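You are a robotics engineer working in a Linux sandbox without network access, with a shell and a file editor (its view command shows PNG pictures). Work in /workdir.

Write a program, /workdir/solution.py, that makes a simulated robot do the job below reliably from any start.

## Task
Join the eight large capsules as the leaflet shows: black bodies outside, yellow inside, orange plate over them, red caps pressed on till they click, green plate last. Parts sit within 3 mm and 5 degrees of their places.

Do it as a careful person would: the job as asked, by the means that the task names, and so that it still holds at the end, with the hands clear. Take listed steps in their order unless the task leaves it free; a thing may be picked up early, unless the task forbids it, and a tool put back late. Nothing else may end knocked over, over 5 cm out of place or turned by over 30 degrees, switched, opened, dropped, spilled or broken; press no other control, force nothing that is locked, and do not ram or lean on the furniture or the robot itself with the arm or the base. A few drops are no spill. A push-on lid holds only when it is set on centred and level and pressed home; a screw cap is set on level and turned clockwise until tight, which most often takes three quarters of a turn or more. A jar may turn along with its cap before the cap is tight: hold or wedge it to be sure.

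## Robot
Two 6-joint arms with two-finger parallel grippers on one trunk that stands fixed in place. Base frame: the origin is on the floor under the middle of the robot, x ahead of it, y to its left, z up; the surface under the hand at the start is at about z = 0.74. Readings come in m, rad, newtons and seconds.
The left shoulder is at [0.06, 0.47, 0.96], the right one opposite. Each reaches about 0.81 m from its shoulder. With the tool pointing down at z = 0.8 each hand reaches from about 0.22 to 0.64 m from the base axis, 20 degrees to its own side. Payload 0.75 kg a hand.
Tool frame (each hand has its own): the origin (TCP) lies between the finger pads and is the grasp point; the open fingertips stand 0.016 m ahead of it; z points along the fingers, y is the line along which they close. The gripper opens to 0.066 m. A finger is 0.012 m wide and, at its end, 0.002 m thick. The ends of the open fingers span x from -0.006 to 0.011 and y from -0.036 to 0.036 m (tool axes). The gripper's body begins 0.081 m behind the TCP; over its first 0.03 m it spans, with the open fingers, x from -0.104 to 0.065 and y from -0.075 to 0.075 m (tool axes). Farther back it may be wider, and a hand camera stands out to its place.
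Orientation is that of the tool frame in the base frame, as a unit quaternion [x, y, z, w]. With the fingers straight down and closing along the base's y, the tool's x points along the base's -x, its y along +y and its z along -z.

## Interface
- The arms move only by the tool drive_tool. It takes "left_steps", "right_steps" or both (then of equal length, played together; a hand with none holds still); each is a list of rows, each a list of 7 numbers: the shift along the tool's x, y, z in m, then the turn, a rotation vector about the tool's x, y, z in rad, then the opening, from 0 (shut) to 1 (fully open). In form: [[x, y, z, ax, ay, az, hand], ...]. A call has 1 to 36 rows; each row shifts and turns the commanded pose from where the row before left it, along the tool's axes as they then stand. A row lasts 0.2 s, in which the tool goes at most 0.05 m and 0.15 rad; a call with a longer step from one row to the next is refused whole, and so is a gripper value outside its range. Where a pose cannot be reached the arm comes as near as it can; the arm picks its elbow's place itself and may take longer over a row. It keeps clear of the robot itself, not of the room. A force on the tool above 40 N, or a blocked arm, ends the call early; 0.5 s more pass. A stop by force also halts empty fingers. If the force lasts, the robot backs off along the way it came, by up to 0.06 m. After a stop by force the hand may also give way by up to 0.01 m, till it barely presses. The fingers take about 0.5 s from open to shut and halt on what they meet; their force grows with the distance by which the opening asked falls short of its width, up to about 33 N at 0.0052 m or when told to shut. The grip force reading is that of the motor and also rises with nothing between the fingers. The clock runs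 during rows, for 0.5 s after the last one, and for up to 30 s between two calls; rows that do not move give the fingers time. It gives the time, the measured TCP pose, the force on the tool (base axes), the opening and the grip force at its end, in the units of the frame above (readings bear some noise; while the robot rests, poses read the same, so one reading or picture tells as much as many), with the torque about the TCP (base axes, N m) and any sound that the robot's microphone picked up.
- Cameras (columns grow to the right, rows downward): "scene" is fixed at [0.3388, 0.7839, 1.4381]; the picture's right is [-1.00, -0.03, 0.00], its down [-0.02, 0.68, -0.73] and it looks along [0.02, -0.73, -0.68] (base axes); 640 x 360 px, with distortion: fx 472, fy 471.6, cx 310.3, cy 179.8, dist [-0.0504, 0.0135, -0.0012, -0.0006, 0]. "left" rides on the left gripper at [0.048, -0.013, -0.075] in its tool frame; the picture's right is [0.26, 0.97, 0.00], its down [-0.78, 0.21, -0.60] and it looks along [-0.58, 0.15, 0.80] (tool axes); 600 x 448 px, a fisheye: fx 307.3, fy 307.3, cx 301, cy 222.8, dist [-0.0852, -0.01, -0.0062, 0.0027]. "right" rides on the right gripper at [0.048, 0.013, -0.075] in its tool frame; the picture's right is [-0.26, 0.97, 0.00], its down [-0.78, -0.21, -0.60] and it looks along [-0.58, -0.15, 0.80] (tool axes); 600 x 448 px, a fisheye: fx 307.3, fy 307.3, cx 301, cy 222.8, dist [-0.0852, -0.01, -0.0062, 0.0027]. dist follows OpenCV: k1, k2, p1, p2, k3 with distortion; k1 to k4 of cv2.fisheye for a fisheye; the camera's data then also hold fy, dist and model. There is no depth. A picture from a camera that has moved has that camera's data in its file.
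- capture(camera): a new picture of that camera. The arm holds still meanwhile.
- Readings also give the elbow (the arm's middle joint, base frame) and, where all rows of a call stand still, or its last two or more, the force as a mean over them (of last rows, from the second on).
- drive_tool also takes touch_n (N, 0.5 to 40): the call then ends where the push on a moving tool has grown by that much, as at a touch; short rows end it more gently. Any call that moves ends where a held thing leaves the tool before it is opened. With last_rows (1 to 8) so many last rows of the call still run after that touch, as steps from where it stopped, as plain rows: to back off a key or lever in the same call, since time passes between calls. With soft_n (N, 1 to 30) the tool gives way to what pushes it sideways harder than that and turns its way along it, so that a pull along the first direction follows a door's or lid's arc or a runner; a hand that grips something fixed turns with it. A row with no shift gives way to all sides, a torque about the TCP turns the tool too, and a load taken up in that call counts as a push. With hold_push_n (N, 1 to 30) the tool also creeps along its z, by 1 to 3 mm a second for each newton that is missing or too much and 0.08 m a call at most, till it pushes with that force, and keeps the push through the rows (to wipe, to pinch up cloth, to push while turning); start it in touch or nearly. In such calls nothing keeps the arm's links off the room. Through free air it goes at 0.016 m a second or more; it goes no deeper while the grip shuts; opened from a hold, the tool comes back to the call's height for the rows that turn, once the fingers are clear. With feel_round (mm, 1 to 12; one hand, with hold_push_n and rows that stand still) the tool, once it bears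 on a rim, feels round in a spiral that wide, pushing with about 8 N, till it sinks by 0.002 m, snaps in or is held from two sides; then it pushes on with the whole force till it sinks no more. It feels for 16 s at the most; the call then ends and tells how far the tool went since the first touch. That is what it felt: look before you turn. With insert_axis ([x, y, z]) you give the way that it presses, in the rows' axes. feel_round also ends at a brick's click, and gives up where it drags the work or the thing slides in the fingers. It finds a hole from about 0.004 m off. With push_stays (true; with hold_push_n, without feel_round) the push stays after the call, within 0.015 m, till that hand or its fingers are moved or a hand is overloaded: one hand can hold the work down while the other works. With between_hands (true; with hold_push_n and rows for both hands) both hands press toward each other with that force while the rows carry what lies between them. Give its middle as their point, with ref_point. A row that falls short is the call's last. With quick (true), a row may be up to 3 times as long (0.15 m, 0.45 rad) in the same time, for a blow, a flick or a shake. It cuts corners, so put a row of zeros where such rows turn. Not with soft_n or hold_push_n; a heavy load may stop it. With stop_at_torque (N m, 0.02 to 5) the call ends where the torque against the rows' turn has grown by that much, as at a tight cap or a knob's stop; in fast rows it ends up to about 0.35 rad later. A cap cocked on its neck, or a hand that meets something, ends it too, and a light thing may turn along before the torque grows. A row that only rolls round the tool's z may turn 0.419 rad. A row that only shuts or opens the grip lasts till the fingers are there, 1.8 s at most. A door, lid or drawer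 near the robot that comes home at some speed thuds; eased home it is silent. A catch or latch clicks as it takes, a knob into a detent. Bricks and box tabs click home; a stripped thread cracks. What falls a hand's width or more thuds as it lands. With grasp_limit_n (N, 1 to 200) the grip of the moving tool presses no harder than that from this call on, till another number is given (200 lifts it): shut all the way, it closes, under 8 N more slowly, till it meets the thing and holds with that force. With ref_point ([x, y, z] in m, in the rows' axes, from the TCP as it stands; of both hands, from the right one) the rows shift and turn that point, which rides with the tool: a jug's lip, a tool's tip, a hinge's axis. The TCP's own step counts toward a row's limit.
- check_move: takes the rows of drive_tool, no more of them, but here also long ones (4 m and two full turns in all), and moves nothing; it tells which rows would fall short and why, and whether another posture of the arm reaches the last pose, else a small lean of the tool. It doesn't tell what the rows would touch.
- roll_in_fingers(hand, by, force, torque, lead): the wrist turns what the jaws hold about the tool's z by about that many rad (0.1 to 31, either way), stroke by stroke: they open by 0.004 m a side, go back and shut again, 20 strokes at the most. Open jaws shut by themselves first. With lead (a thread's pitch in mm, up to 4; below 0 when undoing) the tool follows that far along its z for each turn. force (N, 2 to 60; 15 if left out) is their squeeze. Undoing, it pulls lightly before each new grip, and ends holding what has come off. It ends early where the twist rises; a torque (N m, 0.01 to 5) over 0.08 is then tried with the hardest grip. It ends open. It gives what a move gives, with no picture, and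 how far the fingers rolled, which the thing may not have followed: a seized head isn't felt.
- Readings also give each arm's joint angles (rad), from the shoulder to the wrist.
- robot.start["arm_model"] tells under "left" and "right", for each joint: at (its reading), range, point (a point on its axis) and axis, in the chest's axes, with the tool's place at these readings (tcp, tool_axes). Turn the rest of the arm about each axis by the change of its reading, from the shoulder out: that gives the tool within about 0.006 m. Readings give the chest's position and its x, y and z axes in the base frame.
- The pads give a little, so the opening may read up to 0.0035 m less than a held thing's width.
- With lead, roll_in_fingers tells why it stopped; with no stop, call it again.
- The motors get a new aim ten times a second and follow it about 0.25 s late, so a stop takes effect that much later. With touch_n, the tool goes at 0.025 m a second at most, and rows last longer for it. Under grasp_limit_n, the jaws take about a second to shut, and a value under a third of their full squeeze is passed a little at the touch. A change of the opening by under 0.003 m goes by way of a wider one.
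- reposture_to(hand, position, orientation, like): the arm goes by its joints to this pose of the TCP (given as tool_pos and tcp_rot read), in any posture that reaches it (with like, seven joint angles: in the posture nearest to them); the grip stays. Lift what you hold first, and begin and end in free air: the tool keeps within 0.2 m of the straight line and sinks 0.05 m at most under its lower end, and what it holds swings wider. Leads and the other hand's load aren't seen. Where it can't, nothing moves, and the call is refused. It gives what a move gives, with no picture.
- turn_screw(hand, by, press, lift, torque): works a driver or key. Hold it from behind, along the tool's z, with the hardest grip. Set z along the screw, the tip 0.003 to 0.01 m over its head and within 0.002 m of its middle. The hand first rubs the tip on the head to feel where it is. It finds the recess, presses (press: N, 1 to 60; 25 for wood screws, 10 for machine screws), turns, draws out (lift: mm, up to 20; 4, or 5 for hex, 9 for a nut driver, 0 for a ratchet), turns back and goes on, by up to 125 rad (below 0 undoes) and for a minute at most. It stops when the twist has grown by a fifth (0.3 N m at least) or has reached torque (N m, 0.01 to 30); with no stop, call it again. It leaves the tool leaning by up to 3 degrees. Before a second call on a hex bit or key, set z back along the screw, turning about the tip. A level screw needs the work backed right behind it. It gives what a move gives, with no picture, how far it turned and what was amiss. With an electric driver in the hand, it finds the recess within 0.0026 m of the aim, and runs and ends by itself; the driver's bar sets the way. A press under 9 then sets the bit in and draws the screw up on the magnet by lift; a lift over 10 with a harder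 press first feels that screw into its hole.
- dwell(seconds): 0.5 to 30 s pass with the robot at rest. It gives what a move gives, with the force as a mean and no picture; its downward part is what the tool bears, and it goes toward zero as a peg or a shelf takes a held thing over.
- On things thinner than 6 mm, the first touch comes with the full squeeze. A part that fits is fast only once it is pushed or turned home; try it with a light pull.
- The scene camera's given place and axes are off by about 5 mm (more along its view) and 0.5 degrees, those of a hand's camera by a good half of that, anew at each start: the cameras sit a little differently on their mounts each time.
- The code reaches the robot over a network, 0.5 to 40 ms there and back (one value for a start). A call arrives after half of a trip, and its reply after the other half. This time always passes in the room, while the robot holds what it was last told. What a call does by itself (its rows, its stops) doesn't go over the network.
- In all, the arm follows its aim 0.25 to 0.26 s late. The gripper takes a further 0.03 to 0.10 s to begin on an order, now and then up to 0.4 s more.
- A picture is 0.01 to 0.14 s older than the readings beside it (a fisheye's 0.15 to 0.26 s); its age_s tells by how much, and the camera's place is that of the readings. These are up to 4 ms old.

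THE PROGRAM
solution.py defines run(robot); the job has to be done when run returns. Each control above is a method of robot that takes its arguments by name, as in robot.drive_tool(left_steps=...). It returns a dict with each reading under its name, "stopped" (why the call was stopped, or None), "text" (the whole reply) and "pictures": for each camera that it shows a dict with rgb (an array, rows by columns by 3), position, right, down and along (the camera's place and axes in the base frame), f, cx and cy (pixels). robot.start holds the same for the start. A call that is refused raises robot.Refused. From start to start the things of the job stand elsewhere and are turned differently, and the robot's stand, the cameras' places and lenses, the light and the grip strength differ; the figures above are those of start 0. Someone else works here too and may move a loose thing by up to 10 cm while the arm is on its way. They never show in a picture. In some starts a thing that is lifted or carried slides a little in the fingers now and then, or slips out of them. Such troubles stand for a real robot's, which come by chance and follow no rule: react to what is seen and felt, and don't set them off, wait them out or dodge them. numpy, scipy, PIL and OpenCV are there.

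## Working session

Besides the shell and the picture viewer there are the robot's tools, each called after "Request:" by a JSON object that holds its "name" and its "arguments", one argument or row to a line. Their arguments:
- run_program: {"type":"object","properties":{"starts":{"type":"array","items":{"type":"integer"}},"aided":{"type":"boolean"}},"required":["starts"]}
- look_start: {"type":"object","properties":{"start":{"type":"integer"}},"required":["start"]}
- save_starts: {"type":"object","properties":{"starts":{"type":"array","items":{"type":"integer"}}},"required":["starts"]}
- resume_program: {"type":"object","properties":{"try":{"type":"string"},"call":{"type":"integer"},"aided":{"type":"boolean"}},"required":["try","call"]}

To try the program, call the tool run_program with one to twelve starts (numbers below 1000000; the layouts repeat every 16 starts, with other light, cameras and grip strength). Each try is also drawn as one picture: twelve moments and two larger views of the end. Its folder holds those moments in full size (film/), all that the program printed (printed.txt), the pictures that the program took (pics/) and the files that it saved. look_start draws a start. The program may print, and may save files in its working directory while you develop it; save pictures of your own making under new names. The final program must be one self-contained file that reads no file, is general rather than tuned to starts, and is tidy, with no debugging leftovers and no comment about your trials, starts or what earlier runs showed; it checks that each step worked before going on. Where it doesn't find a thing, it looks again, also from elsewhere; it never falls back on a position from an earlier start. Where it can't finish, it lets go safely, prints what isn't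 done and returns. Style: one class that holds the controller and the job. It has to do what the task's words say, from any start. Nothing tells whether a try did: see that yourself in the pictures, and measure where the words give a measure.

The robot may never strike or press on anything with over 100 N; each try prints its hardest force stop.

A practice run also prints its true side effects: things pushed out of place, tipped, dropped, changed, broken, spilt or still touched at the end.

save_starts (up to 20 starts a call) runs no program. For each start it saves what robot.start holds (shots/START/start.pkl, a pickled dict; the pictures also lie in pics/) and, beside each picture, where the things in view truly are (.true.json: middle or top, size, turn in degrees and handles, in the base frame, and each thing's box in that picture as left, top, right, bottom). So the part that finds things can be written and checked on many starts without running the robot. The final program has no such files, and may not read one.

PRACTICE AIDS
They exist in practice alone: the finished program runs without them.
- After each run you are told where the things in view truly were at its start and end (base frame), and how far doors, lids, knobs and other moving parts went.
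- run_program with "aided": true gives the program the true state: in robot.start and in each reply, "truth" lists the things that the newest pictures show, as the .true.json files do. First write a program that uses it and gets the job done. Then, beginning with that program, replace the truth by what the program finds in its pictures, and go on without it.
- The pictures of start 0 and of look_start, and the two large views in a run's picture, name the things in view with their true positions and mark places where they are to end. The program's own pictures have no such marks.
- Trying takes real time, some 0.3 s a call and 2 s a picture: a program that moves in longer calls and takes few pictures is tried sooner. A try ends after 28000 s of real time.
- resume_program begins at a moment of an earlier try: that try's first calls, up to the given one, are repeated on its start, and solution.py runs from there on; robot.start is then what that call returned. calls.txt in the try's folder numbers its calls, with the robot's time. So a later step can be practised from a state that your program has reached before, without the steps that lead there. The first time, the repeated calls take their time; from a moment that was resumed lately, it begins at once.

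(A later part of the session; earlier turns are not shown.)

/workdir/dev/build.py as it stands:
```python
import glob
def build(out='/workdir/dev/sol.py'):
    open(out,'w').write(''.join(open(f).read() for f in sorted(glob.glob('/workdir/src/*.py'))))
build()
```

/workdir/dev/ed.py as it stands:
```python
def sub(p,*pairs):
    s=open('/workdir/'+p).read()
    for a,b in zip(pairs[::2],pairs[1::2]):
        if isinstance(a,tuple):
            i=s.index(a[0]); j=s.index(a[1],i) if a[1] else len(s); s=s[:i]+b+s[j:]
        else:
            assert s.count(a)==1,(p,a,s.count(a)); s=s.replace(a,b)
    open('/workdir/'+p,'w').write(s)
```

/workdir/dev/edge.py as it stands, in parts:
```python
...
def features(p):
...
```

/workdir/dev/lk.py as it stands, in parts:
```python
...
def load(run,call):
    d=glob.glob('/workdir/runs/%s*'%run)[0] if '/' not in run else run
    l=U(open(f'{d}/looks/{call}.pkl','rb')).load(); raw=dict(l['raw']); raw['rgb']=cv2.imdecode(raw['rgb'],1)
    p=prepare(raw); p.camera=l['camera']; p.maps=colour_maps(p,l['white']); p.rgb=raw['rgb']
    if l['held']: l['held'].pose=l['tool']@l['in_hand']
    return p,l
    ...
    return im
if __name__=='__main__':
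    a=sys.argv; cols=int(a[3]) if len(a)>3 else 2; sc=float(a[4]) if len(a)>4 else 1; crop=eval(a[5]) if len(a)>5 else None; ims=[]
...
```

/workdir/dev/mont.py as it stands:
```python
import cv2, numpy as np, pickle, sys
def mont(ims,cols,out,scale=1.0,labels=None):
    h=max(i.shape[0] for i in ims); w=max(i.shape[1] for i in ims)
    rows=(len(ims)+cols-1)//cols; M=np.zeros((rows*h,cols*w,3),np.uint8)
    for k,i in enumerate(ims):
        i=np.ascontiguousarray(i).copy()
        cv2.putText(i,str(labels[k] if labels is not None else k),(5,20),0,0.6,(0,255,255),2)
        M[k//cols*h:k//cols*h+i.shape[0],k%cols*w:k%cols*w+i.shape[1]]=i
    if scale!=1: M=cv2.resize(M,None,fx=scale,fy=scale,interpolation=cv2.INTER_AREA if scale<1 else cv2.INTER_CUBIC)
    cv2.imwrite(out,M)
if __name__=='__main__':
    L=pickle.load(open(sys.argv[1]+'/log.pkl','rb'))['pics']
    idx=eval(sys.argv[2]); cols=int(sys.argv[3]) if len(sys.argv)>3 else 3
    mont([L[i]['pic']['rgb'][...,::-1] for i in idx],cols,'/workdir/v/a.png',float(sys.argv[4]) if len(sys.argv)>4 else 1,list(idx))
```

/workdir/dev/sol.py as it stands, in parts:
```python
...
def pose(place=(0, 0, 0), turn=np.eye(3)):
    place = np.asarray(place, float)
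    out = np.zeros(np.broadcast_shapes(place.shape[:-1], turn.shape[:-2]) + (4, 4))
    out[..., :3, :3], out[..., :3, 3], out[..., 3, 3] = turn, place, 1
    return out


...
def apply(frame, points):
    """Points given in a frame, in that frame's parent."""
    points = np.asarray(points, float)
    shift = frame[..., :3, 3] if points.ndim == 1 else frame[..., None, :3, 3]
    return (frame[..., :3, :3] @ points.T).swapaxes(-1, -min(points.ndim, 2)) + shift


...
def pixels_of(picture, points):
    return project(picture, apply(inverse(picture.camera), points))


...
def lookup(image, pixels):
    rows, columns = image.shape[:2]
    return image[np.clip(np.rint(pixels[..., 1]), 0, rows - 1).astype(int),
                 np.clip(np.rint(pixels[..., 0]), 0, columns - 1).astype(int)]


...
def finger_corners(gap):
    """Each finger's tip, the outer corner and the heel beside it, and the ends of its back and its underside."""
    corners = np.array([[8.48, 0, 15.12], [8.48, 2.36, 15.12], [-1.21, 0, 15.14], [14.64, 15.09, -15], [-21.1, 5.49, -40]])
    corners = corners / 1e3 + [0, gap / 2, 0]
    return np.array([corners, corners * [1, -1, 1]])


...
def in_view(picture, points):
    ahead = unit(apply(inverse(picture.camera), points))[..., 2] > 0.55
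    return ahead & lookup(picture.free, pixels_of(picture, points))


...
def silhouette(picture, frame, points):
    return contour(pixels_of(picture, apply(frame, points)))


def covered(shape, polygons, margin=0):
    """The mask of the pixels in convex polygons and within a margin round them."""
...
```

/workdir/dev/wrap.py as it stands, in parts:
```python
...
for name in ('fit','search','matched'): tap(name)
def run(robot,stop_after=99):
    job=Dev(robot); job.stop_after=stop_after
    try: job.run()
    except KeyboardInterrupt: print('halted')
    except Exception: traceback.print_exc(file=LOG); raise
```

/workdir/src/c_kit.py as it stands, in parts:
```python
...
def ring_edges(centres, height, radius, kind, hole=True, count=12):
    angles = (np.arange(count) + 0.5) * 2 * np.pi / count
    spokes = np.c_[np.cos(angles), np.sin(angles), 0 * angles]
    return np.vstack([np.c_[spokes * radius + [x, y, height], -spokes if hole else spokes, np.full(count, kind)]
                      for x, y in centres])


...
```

Request:
{"name": "run_program", "arguments": {
  "starts": [5,12,13],
  "aided": true
}}

```text
start 5: the program ran to its end; ended at 2317 s after 952 calls; force stops 0; side effects: none; picture: runs/022_start5/film.png
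truly, at the start (base frame, m): large charcoal capsule body middle [0.401, 0.443, 0.757], turned -132.0 degrees; large turmeric capsule body middle [0.409, 0.288, 0.769], turned 17.0 degrees; large turmeric capsule body middle [0.404, 0.409, 0.769], turned 79.0 degrees; large charcoal capsule body middle [0.601, 0.454, 0.757], turned 16.0 degrees; large charcoal capsule body middle [0.363, 0.255, 0.757], turned -157.0 degrees; large turmeric capsule body middle [0.462, 0.486, 0.757], turned 88.0 degrees; large turmeric capsule body middle [0.646, 0.262, 0.769], turned -17.0 degrees; large charcoal capsule body middle [0.686, 0.193, 0.769], turned 173.0 degrees; large middle plate middle [0.445, 0.11, 0.767], turned -90.0 degrees; large capping plate middle [0.66, -0.103, 0.77], turned -90.0 degrees; large red cap middle [0.439, -0.262, 0.749], turned 50.0 degrees; large red cap middle [0.421, -0.146, 0.762], turned -135.0 degrees; large red cap middle [0.609, -0.231, 0.75], turned 164.0 degrees; large red cap middle [0.494, 0.243, 0.762], turned 158.0 degrees; large red cap middle [0.516, -0.055, 0.762], turned -90.0 degrees; large red cap middle [0.391, -0.061, 0.762], turned -178.0 degrees
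truly, at the end (base frame, m): large charcoal capsule body middle [0.556, 0.056, 0.781], turned 48.0 degrees; large turmeric capsule body middle [0.584, 0.128, 0.781], turned -133.0 degrees; large turmeric capsule body middle [0.557, 0.091, 0.781], turned -80.0 degrees; large charcoal capsule body middle [0.601, 0.454, 0.757], turned 16.0 degrees; large charcoal capsule body middle [0.585, 0.164, 0.781], turned 0.0 degrees; large turmeric capsule body middle [0.556, 0.128, 0.781], turned -95.0 degrees; large turmeric capsule body middle [0.584, 0.092, 0.781], turned -40.0 degrees; large charcoal capsule body middle [0.585, 0.056, 0.781], turned -172.0 degrees; large middle plate middle [0.445, 0.11, 0.767], turned -90.0 degrees; large capping plate middle [0.66, -0.103, 0.77], turned -90.0 degrees; large red cap middle [0.439, -0.262, 0.749], turned 50.0 degrees; large red cap middle [0.694, 0.163, 0.762], turned -170.0 degrees; large red cap middle [0.421, -0.146, 0.762], turned -135.0 degrees; large red cap middle [0.609, -0.231, 0.75], turned 164.0 degrees; large red cap middle [0.494, 0.243, 0.762], turned 158.0 degrees; large red cap middle [0.516, -0.055, 0.762], turned -90.0 degrees
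setback: the black part has moved
setback: the black part has moved
setback: the black part has moved
setback: the black part has moved
setback: the black part has moved
setback: the black part has moved
setback: the black part is not where it was seen
setback: the black part has moved
setback: the black part has moved
setback: the black part has moved
setback: the black part has moved
setback: the black part has moved
setback: the black part has moved
setback: the black part is not where it was seen
setback: there is no way to take the black part
setback: there is no way to take the black part
setback: the black part is not where it was seen
setback: there is no way to take the black part
setback: the black part is not where it was seen
setback: the black part is not where it was seen
setback: there is no way to take the black part
setback: the black part is not where it was seen
setback: there is no way to take the black part
setback: the black part is not where it was seen
setback: there is no way to take the black part
setback: the black part is not where it was seen
setback: there is no way to take the black part
setback: the black part is not where it was seen
setback: there is no way to take the black part
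setback: the black part is not where it was seen
setback: there is no way to take the black part
setback: the black part is not where it was seen
setback: there is no way to take the black part
setback: the black part is not where it was seen
setback: there is no way to take the black part
not done: step 8 (black), step 9 (orange), step 10 (red), step 11 (red), step 12 (red), step 13 (red), step 14 (red), step 15 (red), step 16 (red), step 17 (red), step 18 (green)

start 12: the program ran to its end; ended at 2253 s after 1336 calls; force stops 3, the hardest at 40 N; side effects: none; picture: runs/022_start12/film.png
truly, at the start (base frame, m): large charcoal capsule body middle [0.346, 0.355, 0.769], turned 46.0 degrees; large turmeric capsule body middle [0.451, 0.073, 0.769], turned -105.0 degrees; large turmeric capsule body middle [0.608, 0.235, 0.769], turned 158.0 degrees; large charcoal capsule body middle [0.44, -0.07, 0.769], turned 12.0 degrees; large charcoal capsule body middle [0.334, 0.391, 0.757], turned 33.0 degrees; large turmeric capsule body middle [0.373, -0.061, 0.769], turned -159.0 degrees; large turmeric capsule body middle [0.454, 0.253, 0.769], turned -26.0 degrees; large charcoal capsule body middle [0.455, 0.135, 0.769], turned 4.0 degrees; large middle plate middle [0.395, 0.06, 0.767], turned -90.0 degrees; large capping plate middle [0.622, 0.023, 0.758], turned 92.0 degrees; large red cap middle [0.302, -0.179, 0.75], turned -36.0 degrees; large red cap middle [0.297, 0.178, 0.75], turned 67.0 degrees; large red cap middle [0.453, 0.104, 0.762], turned -89.0 degrees; large red cap middle [0.655, -0.226, 0.75], turned -157.0 degrees; large red cap middle [0.549, -0.125, 0.762], turned 15.0 degrees; large red cap middle [0.347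, -0.239, 0.762], turned -23.0 degrees
truly, at the end (base frame, m): large charcoal capsule body middle [0.541, 0.0, 0.76], turned -29.0 degrees; large middle plate middle [0.495, 0.112, 0.781], turned -105.0 degrees; large capping plate middle [0.495, 0.112, 0.79], turned 75.0 degrees; large red cap middle [0.468, 0.063, 0.795], turned 120.0 degrees; large red cap middle [0.514, 0.125, 0.795], turned -59.0 degrees; large red cap middle [0.535, -0.012, 0.76], turned 151.0 degrees; large red cap middle [0.522, 0.16, 0.795], turned -58.0 degrees; large red cap middle [0.504, 0.091, 0.795], turned -120.0 degrees; large red cap middle [0.477, 0.098, 0.795], turned 150.0 degrees; large red cap middle [0.496, 0.167, 0.795], turned 60.0 degrees; large red cap middle [0.486, 0.133, 0.795], turned 152.0 degrees; cloth tray middle [0.425, -0.775, 0.762], turned -90.0 degrees; green t-shirt middle [0.471, 0.8, 0.77], its own corners (two of the hem, then the upper outer ends) [[0.37, 0.816, 0.746], [0.514, 0.882, 0.753], [0.512, 0.855, 0.745], [0.391, 0.759, 0.745]], the middle of its top edge [0.505, 0.781, 0.754], 22% lying open
setback: the red part has moved
setback: a part is not in its seat
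setback: a part is not in its seat
setback: the red part is not where it was seen
setback: the red part is not where it was seen
setback: the red part is not where it was seen
setback: the green part is not where it was seen
setback: the left arm was stopped: stopped in row 5 (left hand): the force on the tool passed its limit at 40 N (the readings are from after the stop); the commanded pose is now the measured one
setback: the left arm was stopped: stopped in row 4 (left hand): the held thing left the tool; the commanded pose is now the measured one
setback: the red part is not in the left hand
setback: the left arm was stopped: stopped in row 3 (left hand): the force on the tool passed its limit at 40 N (the readings are from after the stop); the commanded pose is now the measured one
setback: the left arm was stopped: stopped in row 3 (left hand): the force on the tool passed its limit at 40 N (the readings are from after the stop); the commanded pose is now the measured one
setback: the left arm was stopped: stopped in row 9 (left hand): the arm was blocked (hand on something outside); the commanded pose is now the measured one
setback: the red part is not where it was seen
setback: the red part has moved
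setback: the red part is not where it was seen
setback: the red part is not where it was seen
setback: the red part is not where it was seen
setback: the red part is not where it was seen
setback: the red part sits badly in the hand
setback: the left arm was stopped: stopped in row 18 (left hand): the held thing left the tool; the commanded pose is now the measured one
setback: the red part is not where it was seen
setback: the red part is not where it was seen
setback: the red part is not where it was seen
setback: the red part is not where it was seen
setback: the red part is not where it was seen
setback: the red part is not in the left hand
setback: the fingers did not take the red part properly
not done: step 10 (red), step 11 (red), step 12 (red), step 13 (red), step 14 (red), step 15 (red), step 16 (red), step 18 (green)

start 13: the program ran to its end; ended at 1365 s after 698 calls; force stops 0; side effects: none; picture: runs/022_start13/film.png
truly, at the start (base frame, m): large charcoal capsule body middle [0.299, 0.067, 0.747], turned 95.0 degrees; large turmeric capsule body middle [0.375, 0.259, 0.757], turned -71.0 degrees; large turmeric capsule body middle [0.33, -0.006, 0.769], turned 63.0 degrees; large charcoal capsule body middle [0.578, 0.202, 0.769], turned 56.0 degrees; large charcoal capsule body middle [0.516, 0.285, 0.757], turned -176.0 degrees; large turmeric capsule body middle [0.459, -0.23, 0.769], turned 51.0 degrees; large turmeric capsule body middle [0.557, 0.114, 0.769], turned -20.0 degrees; large charcoal capsule body middle [0.562, 0.047, 0.769], turned -87.0 degrees; large middle plate middle [0.395, -0.09, 0.767], turned -90.0 degrees; large capping plate middle [0.578, -0.435, 0.756], turned -75.0 degrees; large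 red cap middle [0.306, -0.276, 0.75], turned 44.0 degrees; large red cap middle [0.389, -0.469, 0.75], turned -107.0 degrees; large red cap middle [0.453, -0.101, 0.762], turned 178.0 degrees; large red cap middle [0.34, -0.298, 0.762], turned 78.0 degrees; large red cap middle [0.594, 0.01, 0.762], turned 19.0 degrees; large red cap middle [0.467, -0.357, 0.762], turned 99.0 degrees
truly, at the end (base frame, m): large charcoal capsule body middle [0.299, 0.067, 0.747], turned 95.0 degrees; large turmeric capsule body middle [0.506, -0.071, 0.781], turned 102.0 degrees; large turmeric capsule body middle [0.506, -0.108, 0.781], turned -79.0 degrees; large charcoal capsule body middle [0.534, -0.036, 0.781], turned 90.0 degrees; large charcoal capsule body middle [0.507, -0.143, 0.781], turned 118.0 degrees; large turmeric capsule body middle [0.534, -0.108, 0.781], turned -91.0 degrees; large turmeric capsule body middle [0.534, -0.072, 0.781], turned 17.0 degrees; large charcoal capsule body middle [0.534, -0.144, 0.781], turned 174.0 degrees; large middle plate middle [0.395, -0.09, 0.767], turned -90.0 degrees; large capping plate middle [0.579, -0.436, 0.756], turned -75.0 degrees; large red cap middle [0.306, -0.276, 0.75], turned 44.0 degrees; large red cap middle [0.389, -0.469, 0.75], turned -107.0 degrees; large red cap middle [0.453, -0.101, 0.762], turned 178.0 degrees; large red cap middle [0.34, -0.298, 0.762], turned 78.0 degrees; large red cap middle [0.362, 0.097, 0.762], turned -107.0 degrees; large red cap middle [0.467, -0.357, 0.762], turned 99.0 degrees
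setback: the black part is not where it was seen
setback: the black part is not where it was seen
setback: the black part has moved
setback: the black part is not where it was seen
setback: the black part has moved
setback: the black part has moved
setback: the black part has moved
setback: the black part has moved
setback: the fingers did not take the black part properly
setback: there is no way to take the black part
setback: the black part is not where it was seen
setback: the black part is not where it was seen
setback: the black part is not where it was seen
setback: the black part is not where it was seen
setback: the black part is not where it was seen
setback: the black part is not where it was seen
setback: the black part is not where it was seen
setback: the black part is not where it was seen
setback: the black part is not where it was seen
setback: the black part is not where it was seen
setback: the black part is not where it was seen
setback: the black part is not where it was seen
setback: the black part is not where it was seen
setback: the black part is not where it was seen
setback: the black part is not where it was seen
setback: the black part is not where it was seen
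setback: the black part is not where it was seen
setback: the black part is not where it was seen
setback: the black part is not where it was seen
setback: the black part is not where it was seen
setback: the black part is not where it was seen
setback: the black part is not where it was seen
setback: the black part is not where it was seen
setback: the black part is not where it was seen
setback: the black part is not where it was seen
not done: step 8 (black), step 9 (orange), step 10 (red), step 11 (red), step 12 (red), step 13 (red), step 14 (red), step 15 (red), step 16 (red), step 17 (red), step 18 (green)
```

```bash
cd /workdir && sed -i 's/^def run(robot,stop_after=99):/sol.print=lambda *a: print(*a) if a[0][:4] in ("done","not ") else None\ndef run(robot,stop_after=99):/' dev/wrap.py && grep "base err" runs/022_start5/dev.log | cut -c1-400; grep -n "STEP 4" runs/022_start5/dev.log | head -1; awk '/STEP 4/{f=1} f' runs/022_start5/dev.log | grep "STEP\|SETBACK\|inspect\|confirm\|SEARCH\|found" | cut -c1-150 | head -60
```

```text
  38    83 base err (-5.2,-2.9,-0.0) things o(-124, -4) g(92, -216) b(-169, 332) b(-193, 141) r(39, -341) r(-179, -171) r(2, -356) r(-148, -256) r(-131, -371) r(-56, -167) b(116, 82) r(123, 53) r(-78, 134) y(-108, 375) b(29, 342) y(-162, 179) y(77, 152) y(-166, 301)
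52: 165   277 STEP 4 black
 165   277 STEP 4 black
 167   280   inspect (115.9,82.6,769.0) lead 1.53 true-est(0.1,0.4,0.0) tilt 0/0
 170   292   confirm sc 1.17 moved (0.5,0.3,0.0) true-est(-0.4,0.1,0.0) tilt 0/0
 172   294   confirm sc 1.23 moved (-0.5,0.1,0.0) true-est(0.2,0.0,0.0) tilt 0/0
 197   338 STEP 5 black
 199   343   inspect (-206.4,145.0,757.0) lead 1.10 true-est(-0.6,-0.0,-0.0) tilt 0/0
 201   350   confirm sc 1.19 moved (-0.3,-0.3,0.0) true-est(-0.3,0.3,-0.0) tilt 0/0
 203   352   confirm sc 1.35 moved (-0.4,-0.0,0.0) true-est(0.1,0.4,-0.0) tilt 0/0
 225   383 STEP 6 black
 227   387   inspect (30.7,344.1,757.0) lead 1.52 true-est(0.3,-0.1,-0.0) tilt 0/0
 230   399   confirm sc -0.30 moved (0.2,-0.4,0.0) true-est(0.1,0.3,-0.0) tilt 0/0
 230   399 SETBACK do_step the black part has moved
 231   401 STEP 6 black
 233   405   inspect (-168.9,332.8,757.0) lead 1.54 true-est(-0.1,0.2,-0.0) tilt 0/0
 235   408   confirm sc 1.22 moved (0.2,-0.2,0.0) true-est(-0.3,0.4,-0.0) tilt 0/0
 237   410   confirm sc 1.35 moved (0.1,-0.3,0.0) true-est(-0.4,0.7,-0.0) tilt 0/0
 261   444 STEP 7 black
 263   448   inspect (31.0,343.9,757.0) lead 1.58 true-est(-0.0,0.1,-0.0) tilt 0/0
 265   453   confirm sc 0.63 moved (-0.5,0.2,0.0) true-est(0.5,-0.1,-0.0) tilt 0/0
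 267   455   confirm sc -0.71 moved (0.0,0.0,0.0) true-est(0.5,-0.1,-0.0) tilt 0/0
 267   455 SETBACK do_step the black part has moved
 268   457 STEP 7 black
 270   459   inspect (31.0,344.0,757.0) lead 1.56 true-est(-0.0,-0.0,-0.0) tilt 0/0
 272   462   confirm sc 0.67 moved (1.5,-0.9,0.0) true-est(-1.5,0.8,-0.0) tilt 0/0
 274   464   confirm sc -0.56 moved (0.0,0.0,0.0) true-est(-1.5,0.8,-0.0) tilt 0/0
 274   464 SETBACK do_step the black part has moved
 275   466 STEP 7 black
 275   466 SEARCH black
 277   470   inspect (-124.9,0.0,766.3) lead 0.00 true-est(-0.1,-0.0,0.7) tilt 0/1
 280   484   inspect (90.0,-212.8,770.1) lead 0.00 true-est(0.0,-0.2,-0.1) tilt 0/0
 311   577   found ['(32.0,341.4,757.0)']
 313   581   inspect (31.5,344.1,757.0) lead 1.55 true-est(-0.5,-0.1,-0.0) tilt 0/0
 315   589   confirm sc 0.61 moved (-2.1,-0.1,0.0) true-est(1.6,-0.0,-0.0) tilt 0/0
 317   591   confirm sc -0.46 moved (0.0,0.0,0.0) true-est(1.6,-0.0,-0.0) tilt 0/0
 317   591 SETBACK do_step the black part has moved
 318   593 STEP 7 black
 318   593 SEARCH black
 320   597   inspect (-124.8,0.7,765.2) lead 0.00 true-est(-0.2,-0.7,1.8) tilt 0/1
 323   611   inspect (90.0,-213.6,771.2) lead 0.00 true-est(-0.0,0.6,-1.2) tilt 0/0
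 342   657   found ['(30.2,342.9,757.0)', '(-20.0,240.0,769.0)']
 344   660   inspect (-20.0,240.0,769.0) lead 1.00 true-est(51.0,104.0,-12.0) tilt 0/0
 346   668   confirm sc 0.13 moved (0.0,0.0,0.0) true-est(51.0,104.0,-12.0) tilt 0/0
 346   668 SETBACK do_step the black part has moved
 347   670 STEP 7 black
 354   686   inspect (-20.0,240.0,769.0) lead 1.00 true-est(51.0,104.0,-12.0) tilt 0/0
 356   694   confirm sc 0.13 moved (0.0,0.0,0.0) true-est(51.0,104.0,-12.0) tilt 0/0
 356   694 SETBACK do_step the black part has moved
 357   696 STEP 7 black
 366   719 SETBACK do_step the black part is not where it was seen
 367   721 STEP 7 black
 367   721 SEARCH black
 369   724   inspect (-124.6,-0.3,765.5) lead 0.00 true-est(-0.4,0.3,1.5) tilt 0/1
 372   738   inspect (90.1,-213.2,771.0) lead 0.00 true-est(-0.1,0.2,-1.0) tilt 0/0
 402   819   found ['(32.5,344.2,757.0)']
 404   823   inspect (31.2,343.9,757.0) lead 1.55 true-est(-0.2,0.1,-0.0) tilt 0/0
 406   826   confirm sc 0.58 moved (-1.5,0.7,0.0) true-est(1.3,-0.5,-0.0) tilt 0/0
 408   828   confirm sc -0.73 moved (0.0,0.0,0.0) true-est(1.3,-0.5,-0.0) tilt 0/0
 408   828 SETBACK do_step the black part has moved
 409   830 STEP 7 black
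 409   830 SEARCH black
```

```bash
cd /workdir/dev && sed -i "s|^if __name__=='__main__':|if __name__=='__main__':\n    cv2.imwrite('/workdir/v/a.png',np.zeros((8,8),np.uint8))|" lk.py && python lk.py 022_start5 230n,265n,267n,344,346,263 3 0.7
```

```text
(no output)
```

View /workdir/v/a.png

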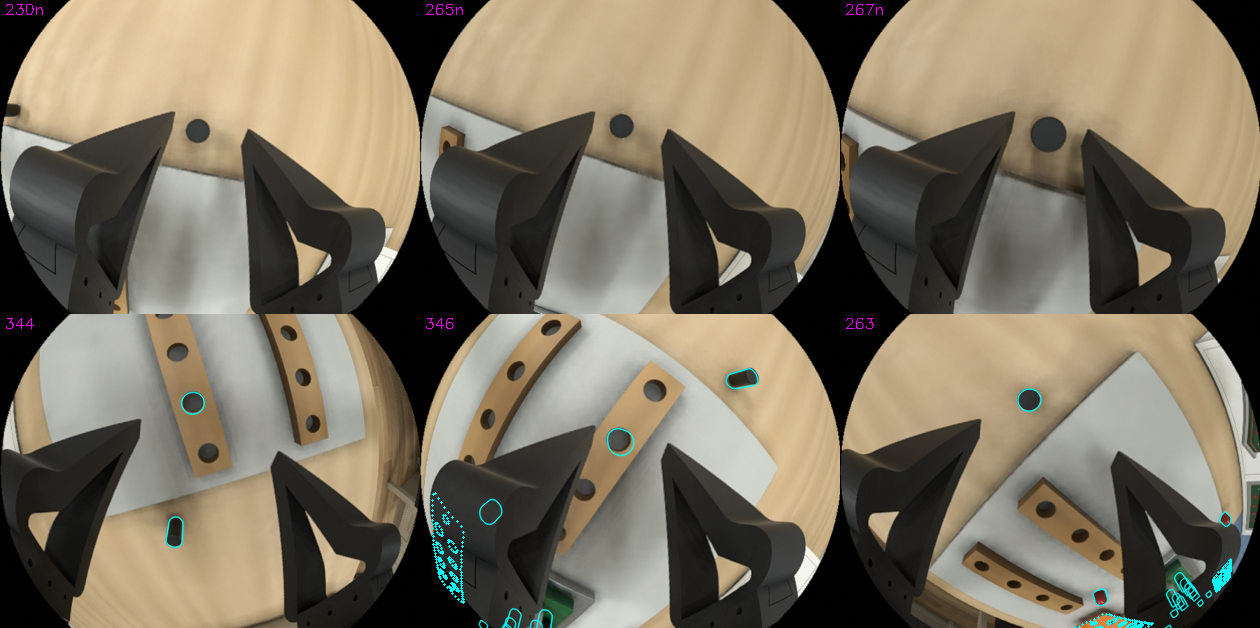

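```bash
cd /workdir/dev && cat > e8.py <<'E'
from lk import *
np.set_printoptions(precision=2)
for c in (170,172,203,227,230,237,263,265,267,344,346):
    p,l=load('022_start5',c)
    t=min((t for t in l['things'] if t.kind=='black'),key=lambda t:np.linalg.norm(t.pose[:3,3]-apply(l['tool'],PAD)))
    top=apply(t.pose,ring_edges([(0,0)],.017,.004,0)[:,:3]); f=lookup(p.features,pixels_of(p,top)).mean(0)
    seen=BOARD_SPOTS[in_view(p,BOARD_SPOTS)]
    F=finger_corners(l['gap']); pts=np.vstack([ (k[2]*.25+k[4]*.25+k[3]*.3+k[1]*.2) for k in F]); 
    m=covered(p.free.shape,[silhouette(p,l['tool'],k) for k in F])
    print(c,'white',l['white'],'n',len(seen),'board',np.median(lookup(p.features,pixels_of(p,seen)),0) if len(seen) else None,'body',f,'finger',np.median(p.features[m],0),'mean',p.rgb[100:350,100:500].mean((0,1)).round())
E
python e8.py
```

```text
170 white [5.3  0.02 0.03] n 226 board [5.27 0.02 0.03] body [ 4.09 -0.01  0.01] finger [4.07 0.05 0.02] mean [122. 118. 107.]
172 white [5.11 0.02 0.03] n 151 board [5.1  0.02 0.03] body [ 4.03 -0.02  0.01] finger [3.98 0.06 0.02] mean [107. 103.  93.]
203 white [5.17 0.03 0.03] n 114 board [5.13 0.04 0.03] body [ 4.16 -0.02  0.01] finger [4.   0.08 0.02] mean [92. 88. 79.]
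227 white [5.38 0.03 0.03] n 144 board [5.38 0.03 0.03] body [4.21 0.02 0.02] finger [3.97 0.18 0.03] mean [149. 134. 109.]
230 white [5.2  0.04 0.03] n 118 board [5.2  0.04 0.03] body [ 4.32 -0.01  0.01] finger [4.19 0.12 0.02] mean [145. 132. 110.]
237 white [5.32 0.03 0.03] n 17 board [5.23 0.04 0.03] body [ 4.21 -0.02  0.01] finger [3.96 0.15 0.03] mean [116. 105.  86.]
263 white [5.25 0.03 0.03] n 282 board [5.24 0.03 0.03] body [ 4.15 -0.02  0.01] finger [3.91 0.12 0.03] mean [126. 119. 105.]
265 white [5.12 0.03 0.03] n 153 board [5.12 0.03 0.03] body [ 4.2  -0.01  0.01] finger [4.06 0.12 0.02] mean [124. 114.  95.]
267 white [4.89 0.06 0.03] n 82 board [4.89 0.06 0.03] body [ 4.18 -0.02  0.01] finger [4.01 0.12 0.03] mean [114. 103.  85.]
344 white [5.29 0.02 0.03] n 187 board [5.29 0.03 0.03] body [4.31 0.05 0.02] finger [3.91 0.11 0.03] mean [128. 119. 102.]
346 white [5.35 0.03 0.03] n 190 board [5.35 0.03 0.03] body [4.37 0.19 0.03] finger [4.1  0.1  0.02] mean [119. 113. 101.]
```

```bash
cd /workdir && awk '/STEP 9/{f=1} f' runs/022_start12/dev.log | grep -v "settle\|hold gap\|look sc\|  seated" | cut -c1-170 | awk '{print} /stopped in/{c++; if(c>1) exit}' | grep -v "confirm sc [01]\.[5-9]\|confirm sc 1\.\|lower left.*click" | head -70
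```

```text
 377   562 STEP 9 red
 379   566   inspect (-67.2,43.7,762.2) lead 0.28 true-est(0.2,0.3,-0.2) tilt 0/0
 379   566   route left cost 1.1 final pitch -29
 408   610 STEP 10 red
 412   628   inspect (29.0,-185.0,762.2) lead 0.27 true-est(0.0,0.0,-0.2) tilt 0/0
 412   628   route right cost 1.5 final pitch -40
   #424 ['heard: thud']
 452   688 STEP 11 red
 456   708   inspect (-223.1,116.8,750.1) lead 1.39 true-est(0.1,1.2,-0.1) tilt 153/152
 456   708   route left cost 6.0 via (-160.0,8.0,761.3) pitch -27
 480   745   lower left 0.2  (-0.7,-0.6,-0.3)6 (0.5,-0.8,0.2)2
 485   753   inspect (-158.3,9.7,761.3) lead 0.37 true-est(0.3,-0.7,-0.3) tilt 117/116
 485   753   route left cost 4.0 via (-160.0,8.0,763.2) pitch 61
 502   789   lower left 1.2  (-0.1,-2.0,1.2)4 (-0.0,-1.2,1.2)4
 507   796   inspect (-161.1,7.8,762.2) lead 0.27 true-est(0.1,-0.8,-0.2) tilt 0/0
 507   796   route left cost 1.1 final pitch -25
 526   821   lower left 12.0  (0.4,0.1,17.0)3 (1.0,-1.3,14.8)2 (2.0,-1.3,12.5)4 (1.8,-2.4,11.9)8 (3.9,-3.1,12.0)11
 544   840 STEP 12 red
 548   858   inspect (134.5,-286.0,750.2) lead 0.24 true-est(0.5,-0.0,-0.2) tilt 0/0
 548   858   route right cost 3.9 via (-88.0,-64.0,762.2) pitch -19
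 567   895   lower left 0.1  (0.4,0.9,2.8)3 (0.0,0.1,0.1)2
 572   902   inspect (-86.7,-64.0,762.2) lead 0.27 true-est(0.7,-0.0,-0.2) tilt 0/0
 572   902   route left cost 1.4 final pitch -25
 598   948   lower left 11.2  (-0.0,-0.2,16.9)2 (1.1,-0.6,15.0)3 (0.8,-1.5,11.6)3 (2.8,-2.4,11.3)5 (3.5,-2.1,11.2)9
 619   970 STEP 13 red
 623   989   inspect (-218.0,-238.7,750.2) lead 0.27 true-est(-0.0,-0.3,-0.2) tilt 0/0
 623   989   route right cost 1.1 final pitch -29
 657  1039 STEP 14 red
 659  1044   inspect (-173.2,-298.9,762.2) lead 0.26 true-est(0.2,-0.1,-0.2) tilt 0/0
 659  1044   route right cost 1.2 final pitch -40
 663  1052   confirm sc 0.46 moved (0.0,0.0,0.0) true-est(26.8,45.3,-0.2) tilt 0/0
 663  1052 SETBACK do_step the red part has moved
 664  1054 STEP 14 red
 666  1057   inspect (-146.5,-254.0,762.2) lead 0.27 true-est(0.5,-0.0,-0.2) tilt 0/0
 666  1057   route right cost 1.2 final pitch -40
 690  1093   lower left 12.2  (0.9,1.0,19.7)2 (0.9,0.5,15.3)3 (1.2,1.9,12.8)4 (1.8,3.0,12.6)6 (2.2,2.2,12.2)7
 708  1112 STEP 15 red
 710  1116   inspect (-18.5,-360.8,750.2) lead 0.22 true-est(4.5,306.8,44.8) tilt 0/0
 710  1116   route right cost 1.9 final pitch -40
 742  1170 STEP 16 red
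 744  1176   inspect (-138.7,-350.9,750.2) lead 0.24 true-est(124.7,296.9,44.8) tilt 0/0
 744  1176   route right cost 2.7 via (-88.0,-64.0,762.2) pitch -29
 759  1204   lower left -0.9  (2.3,1.1,2.2)3 (-0.3,-1.6,-0.9)4
 764  1210   inspect (-88.4,-65.9,762.2) lead 0.27 true-est(74.4,11.9,32.8) tilt 0/0
 764  1210   route left cost 1.3 final pitch -25
 787  1252   lower left 12.6  (2.3,-1.0,16.1)2 (1.2,-1.6,12.8)5 (2.3,-1.1,12.7)7 (3.2,-4.4,12.6)8
 806  1275   lower left -1.7  (-0.1,1.2,14.6)3 (2.3,-0.8,13.6)4 (1.1,-1.5,12.7)7 (1.1,-1.2,5.2)4 (1.1,-1.1,4.5)3 (1.1,-1.0,2.1)6 (-0.4,-1.0,-1.5)4 (0.2,-1.1,-1.6)8 (0.5,-
 818  1289   lower left 16.3  (0.7,-0.1,16.7)4 (1.1,-3.0,16.6)6 (1.6,-3.8,16.3)10
 822  1293 STEP 17 green
 824  1295   is_seated False sc 0.19 true-est(29.0,-1.0,0.5) tilt 0/0
 828  1302   inspect (102.1,-36.4,758.1) lead 0.00 true-est(-0.1,-0.6,-0.1) tilt 0/0
 828  1302   route left cost 8.6 via (-125.0,0.0,770.5) pitch -25
 830  1305   confirm sc 63 sh 0.45 moved (0.9,-1.2,0.8) true-est(-1.0,0.6,-0.9) tilt 0/0
 833  1308   confirm sc 59 sh 0.42 moved (-0.2,-0.3,-0.3) true-est(-0.8,0.8,-0.7) tilt 0/0
 846  1326   lower left 0.6  (-0.7,0.7,2.7)2 (0.0,-0.5,0.8)2 (-0.7,-0.8,0.6)2
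 851  1332   inspect (-125.2,0.6,770.7) lead 0.00 true-est(0.2,-0.6,-0.7) tilt 0/1
 851  1332   route left cost 0.2 final pitch -30
 854  1348   confirm sc 59 sh 0.39 moved (-0.6,-0.0,0.1) true-est(0.9,-0.6,-0.8) tilt 0/1
 858  1352   confirm sc 42 sh 0.30 moved (0.2,-0.4,0.2) true-est(0.7,-0.2,-0.9) tilt 0/1
 881  1382   lower left 14.2  (0.7,0.1,30.8)2 (1.3,-1.1,31.1)1 (0.8,-1.2,26.6)4 (0.6,-1.4,25.1)4 (-0.0,-1.3,17.4)2 (0.5,-1.4,14.6)3 (0.5,-1.3,14.4)8 (0.7,-1.4,14.2)10
 885  1386   is_seated False sc 52 sh 0.36 true-est(1.0,0.0,12.5) tilt 5/0
 887  1388   is_seated False sc 69 sh 0.51 true-est(1.0,0.0,12.5) tilt 5/0
 890  1398   is_seated False sc 64 sh 0.44 true-est(1.0,0.0,12.5) tilt 5/0
 892  1400   is_seated False sc 55 sh 0.38 true-est(1.0,0.0,12.5) tilt 5/0
 894  1408   is_seated False sc 66 sh 0.48 true-est(1.0,0.0,12.5) tilt 5/0
 894  1408 SETBACK do_step a part is not in its seat
 895  1409 STEP 17 green
 897  1411   is_seated False sc 0.09 true-est(1.0,0.0,0.5) tilt 0/0
 897  1411   is_seated False sc 0.40 true-est(1.0,1.0,0.5) tilt 3/0
 897  1411   is_seated False sc 0.18 true-est(1.0,-1.0,0.5) tilt 0/0
```

```bash
cd /workdir && awk '($1>=787 && $1<=822) || ($1>=412 && $1<=432) || /#(42|79|80|81)/' runs/022_start12/dev.log | cut -c1-330; grep -n "" runs/022_start12/calls.txt | sed -n '424,425p;803,808p;816,819p' | cut -c1-200; cd dev; python lk.py 022_start12 789,791,808,810,822n,885n 3 1.4 "(150,70,450,330)"
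```

```text
 412   628   inspect (29.0,-185.0,762.2) lead 0.27 true-est(0.0,0.0,-0.2) tilt 0/0
 412   628   route right cost 1.5 final pitch -40
 414   631   confirm sc 0.84 moved (0.1,-0.1,0.0) true-est(-0.1,0.1,-0.2) tilt 0/0
 416   633   confirm sc 0.77 moved (-0.4,0.2,0.0) true-est(0.3,-0.1,-0.2) tilt 0/0
 422   641   settle n 6 (1.0,-0.4,0.4)
   #424 ['heard: thud']
 426   645   hold gap 15.6 sc 23 sh 0.49 chg (-1.7,-0.1,-0.7) [-0.  0. -0.] true-est(0.3,0.6,0.6) tilt 2/0
 429   659   hold gap 15.6 sc 21 sh 0.44 chg (-0.3,-0.1,0.3) [-0.  -0.1 -0. ] true-est(-0.3,-0.4,0.1) tilt 1/0
 431   661   hold gap 15.5 sc 21 sh 0.45 chg (-0.1,-0.0,0.3) [-0.  -0.1 -0. ] true-est(-0.1,-0.6,-0.3) tilt 1/0
 787  1252   lower left 12.6  (2.3,-1.0,16.1)2 (1.2,-1.6,12.8)5 (2.3,-1.1,12.7)7 (3.2,-4.4,12.6)8
 789  1254   hold gap 15.7 sc 10 sh 0.21 chg (0.0,0.0,0.1) [0. 0. 0.] true-est(24.8,3.0,-18.7) tilt 0/1
 791  1255   hold gap 15.7 sc 12 sh 0.26 chg (-0.1,0.0,0.1) [0. 0. 0.] true-est(30.6,-2.0,-16.3) tilt 0/0
 795  1261   settle n 4 (0.3,0.7,-0.1)
 806  1275   lower left -1.7  (-0.1,1.2,14.6)3 (2.3,-0.8,13.6)4 (1.1,-1.5,12.7)7 (1.1,-1.2,5.2)4 (1.1,-1.1,4.5)3 (1.1,-1.0,2.1)6 (-0.4,-1.0,-1.5)4 (0.2,-1.1,-1.6)8 (0.5,-1.3,-1.5)10 (1.0,-1.5,-1.6)12 (1.3,-1.9,-1.7)12
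 808  1277   hold gap 15.7 sc 18 sh 0.38 chg (-0.1,0.0,0.1) [-0.  0. -0.] true-est(27.2,1.9,-18.3) tilt 0/0
 810  1278   hold gap 15.7 sc 20 sh 0.44 chg (-0.1,0.0,0.1) [-0.  0. -0.] true-est(28.1,0.0,-18.9) tilt 0/0
 815  1285   settle n 5 (-0.5,0.3,0.1)
 818  1289   lower left 16.3  (0.7,-0.1,16.7)4 (1.1,-3.0,16.6)6 (1.6,-3.8,16.3)10
 822  1293   seated true-est(29.0,-1.0,0.5) tilt 0/0
 822  1293 STEP 17 green
424:424 643.1 s drive_tool
425:425 645.1 s drive_tool
803:803 1270.9 s drive_tool
804:804 1272.2 s drive_tool
805:805 1273.5 s drive_tool
806:806 1275.0 s drive_tool
807:807 1276.6 s drive_tool
808:808 1276.6 s capture
816:816 1285.9 s drive_tool
817:817 1287.3 s drive_tool
818:818 1288.8 s drive_tool
819:819 1289.5 s drive_tool
```

View /workdir/v/a.png

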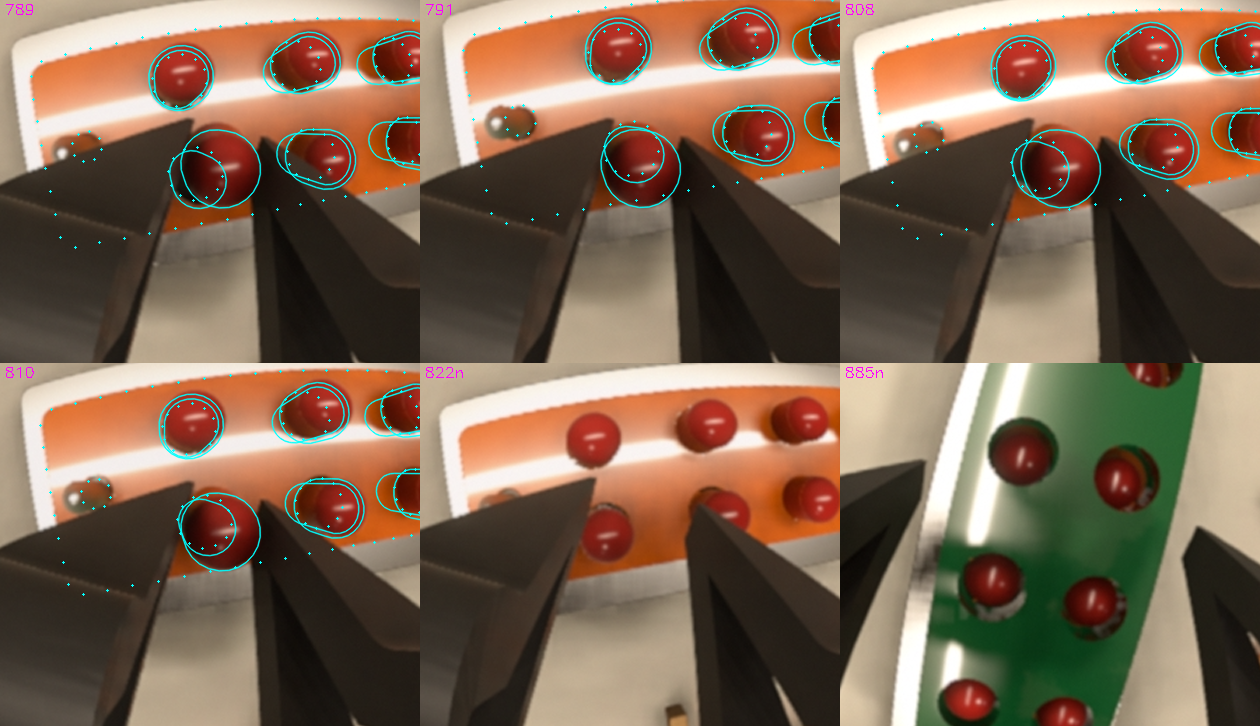

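```bash
cd /workdir && awk '($1>=897 && $1<=1010) || /#(9)/' runs/022_start12/dev.log | grep -v "settle\|hold gap\|look sc" | cut -c1-150 | head -32; grep -h "lower.*click" runs/022_start12/dev.log | cut -c12-250
```

```text
 897  1411   is_seated False sc 0.09 true-est(1.0,0.0,0.5) tilt 0/0
 897  1411   is_seated False sc 0.40 true-est(1.0,1.0,0.5) tilt 3/0
 897  1411   is_seated False sc 0.18 true-est(1.0,-1.0,0.5) tilt 0/0
 897  1411   is_seated False sc 0.31 true-est(1.0,-1.0,0.5) tilt 0/0
 897  1411   is_seated False sc -0.03 true-est(-0.0,0.0,0.5) tilt 0/0
 897  1411   is_seated False sc 0.14 true-est(1.0,1.0,0.5) tilt 3/0
 897  1411   is_seated False sc 0.26 true-est(29.0,-1.0,0.5) tilt 0/0
 899  1416   is_seated False sc -0.75 true-est(1.0,0.0,0.5) tilt 0/0
 899  1416   is_seated False sc -0.19 true-est(1.0,1.0,0.5) tilt 3/0
 899  1416   is_seated False sc 0.11 true-est(1.0,-1.0,0.5) tilt 0/0
 899  1416   is_seated False sc 0.34 true-est(1.0,-1.0,0.5) tilt 0/0
 899  1416   is_seated False sc -0.51 true-est(-0.0,0.0,0.5) tilt 0/0
 899  1416   is_seated False sc 0.09 true-est(1.0,1.0,0.5) tilt 3/0
 899  1416   is_seated False sc 0.31 true-est(29.0,-1.0,0.5) tilt 0/0
 901  1423   is_seated False sc 0.23 true-est(1.0,0.0,0.5) tilt 0/0
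 901  1423   is_seated False sc 0.40 true-est(1.0,1.0,0.5) tilt 3/0
 901  1423   is_seated False sc 0.31 true-est(1.0,-1.0,0.5) tilt 0/0
 901  1423   is_seated False sc 0.30 true-est(1.0,-1.0,0.5) tilt 0/0
 901  1423   is_seated False sc 0.08 true-est(-0.0,0.0,0.5) tilt 0/0
 901  1423   is_seated False sc 0.16 true-est(1.0,1.0,0.5) tilt 3/0
 901  1423   is_seated False sc 0.26 true-est(29.0,-1.0,0.5) tilt 0/0
 903  1426   is_seated False sc 0.17 true-est(1.0,0.0,0.5) tilt 0/0
 903  1426   is_seated False sc 0.32 true-est(1.0,1.0,0.5) tilt 3/0
 903  1426   is_seated False sc 0.20 true-est(1.0,-1.0,0.5) tilt 0/0
 903  1426   is_seated False sc 0.28 true-est(1.0,-1.0,0.5) tilt 0/0
 903  1426   is_seated False sc 0.01 true-est(-0.0,0.0,0.5) tilt 0/0
 903  1426   is_seated False sc 0.16 true-est(1.0,1.0,0.5) tilt 3/0
 903  1426   is_seated False sc 0.22 true-est(29.0,-1.0,0.5) tilt 0/0
 903  1426 SETBACK do_step a part is not in its seat
 904  1427 STEP 9 red
 912  1440 SETBACK do_step the red part is not where it was seen
 913  1442 STEP 9 red
  lower left -0.0 click (0.8,0.2,14.5)3 (1.5,-1.3,12.3)2 (0.8,0.7,4.4)2 (1.3,-2.8,4.1)1 (1.2,-0.5,1.6)1 (1.0,-0.8,-0.0)3
  lower left -0.6 click (-0.2,0.3,16.0)1 (-0.5,0.3,11.6)3 (-1.1,-0.9,4.3)3 (-0.1,0.5,5.1)1 (0.7,1.0,2.8)2 (0.6,1.0,2.4)2 (1.4,1.1,0.3)4 (1.5,1.6,-0.6)4
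  lower left -1.0 click (0.3,0.2,15.9)2 (0.8,-0.2,12.5)4 (0.3,-0.1,9.2)2 (0.5,-0.6,4.0)3 (0.7,-0.7,0.9)3 (0.6,-0.6,0.6)2 (1.4,-1.5,-1.0)3
  lower left -2.0 click (1.9,-1.0,15.9)2 (0.0,-0.9,9.8)2 (0.8,-0.4,6.5)2 (-1.9,0.9,-0.7)2 (1.5,-1.3,1.6)3 (-0.6,0.6,-1.1)4 (0.2,-0.6,-2.0)3
  lower left 0.0 click (1.3,-0.3,15.6)2 (0.1,-0.1,11.3)2 (-0.6,-0.1,5.5)2 (1.1,0.6,4.0)2 (-0.1,-0.1,1.7)1 (1.8,1.1,1.5)3 (1.7,1.5,0.0)2
  lower left -1.8 click (0.5,1.1,16.9)2 (0.3,1.1,13.5)2 (0.6,0.9,9.1)4 (0.2,0.8,4.3)2 (-0.5,0.7,2.4)2 (-0.0,1.3,1.1)2 (-0.5,0.9,-0.4)2 (0.3,0.7,-1.8)4
  lower left 0.7 click (1.0,1.5,17.5)2 (-0.1,0.9,10.9)2 (-0.1,0.3,9.6)3 (1.0,2.9,8.3)2 (-0.7,-0.6,0.7)2
```

```bash
cd /workdir
grep "base err" runs/022_start13/dev.log | cut -c1-400; awk '/STEP 4/{f=1} f' runs/022_start13/dev.log | grep "STEP\|SETBACK\|inspect\|confirm\|SEARCH\|found\|route" | grep -v "lead 0.00" | cut -c1-130 | awk '/STEP 6/{f=1} f' | head -42
```

```text
  38    86 base err (2.0,3.3,-0.0) things o(-128, -4) g(56, -340) y(-62, -140) y(-190, 84) b(42, 137) r(-55, -269) r(-68, -13) r(74, 100) r(-182, -209) r(-131, -383) r(-101, -380) r(-214, -186) r(-195, -361) y(-145, 349) b(58, 293) b(-5, 375) y(38, 203)
 306   516 STEP 6 black
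 314   534 SETBACK do_step the black part is not where it was seen
 315   536 STEP 6 black
 315   536 SEARCH black
 323   565   found ['(-5.8,375.0,757.0)', '(-226.2,148.7,757.0)']
 332   586 SETBACK do_step the black part is not where it was seen
 333   588 STEP 6 black
 333   588 SEARCH black
 337   596   found ['(-5.8,375.0,757.0)', '(51.8,-364.1,779.7)', '(66.2,-329.2,779.7)']
 339   599   inspect (67.6,-327.2,779.7) lead 0.71 true-est(-53.6,273.2,1.3) tilt 0/0
 339   599   route right cost 0.1 final pitch -19
 342   609   confirm sc 0.42 moved (4.1,1.3,0.0) true-est(-57.7,272.0,1.3) tilt 0/0
 344   611   confirm sc -1.18 moved (0.0,0.0,0.0) true-est(-57.7,272.0,1.3) tilt 0/0
 344   611 SETBACK do_step the black part has moved
 345   613 STEP 6 black
 353   628 SETBACK do_step the black part is not where it was seen
 354   630 STEP 6 black
 358   635   inspect (41.3,-332.0,779.7) lead 0.45 true-est(-27.3,278.0,1.3) tilt 0/0
 358   635   route right cost 0.2 final pitch -14
 360   640   confirm sc 0.04 moved (0.0,0.0,0.0) true-est(-27.3,278.0,1.3) tilt 0/0
 360   640 SETBACK do_step the black part has moved
 361   642 STEP 6 black
 364   654   inspect (-4.2,375.3,757.0) lead 1.53 true-est(0.2,-0.3,-0.0) tilt 0/0
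 364   654   route left cost 1.7 via (-110.0,160.0,769.0) pitch -25
 366   658   confirm sc 1.14 moved (0.5,0.2,0.0) true-est(-0.2,-0.5,-0.0) tilt 0/0
 368   660   confirm sc 1.38 moved (0.7,-0.0,0.0) true-est(-0.9,-0.4,-0.0) tilt 0/0
 399   699   inspect (-110.0,160.0,769.0) lead 1.00 true-est(-1.0,0.0,0.0) tilt 0/0
 399   699   route right cost 0.4 final pitch -25
 402   713   confirm sc 1.35 moved (-0.0,-0.4,0.0) true-est(-1.0,0.4,0.0) tilt 0/0
 404   715   confirm sc 1.44 moved (-0.6,-0.4,0.0) true-est(-0.4,0.8,0.0) tilt 0/0
 430   753 STEP 7 black
 432   757   inspect (39.7,-332.1,779.7) lead 0.87 true-est(-25.7,278.1,1.3) tilt 0/0
 432   757   route right cost 0.2 final pitch -19
 434   760   confirm sc 0.47 moved (1.1,-4.5,0.0) true-est(-26.8,282.6,1.3) tilt 0/0
 436   761   confirm sc 0.94 moved (0.0,0.0,0.0) true-est(-26.8,282.6,1.3) tilt 0/0
 436   761 SETBACK do_step the black part has moved
 437   763 STEP 7 black
 439   766   inspect (68.9,-325.7,779.7) lead 0.65 true-est(-54.9,271.7,1.3) tilt 0/0
 439   766   route right cost 0.2 final pitch -19
 442   776   confirm sc 0.58 moved (0.0,0.0,0.0) true-est(-54.9,271.7,1.3) tilt 0/0
 442   776 SETBACK do_step the black part has moved
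 443   778 STEP 7 black
```

```bash
cd /workdir/dev && python lk.py 022_start13 308,310,323,325,327,339 3 0.7
```

```text
(no output)
```

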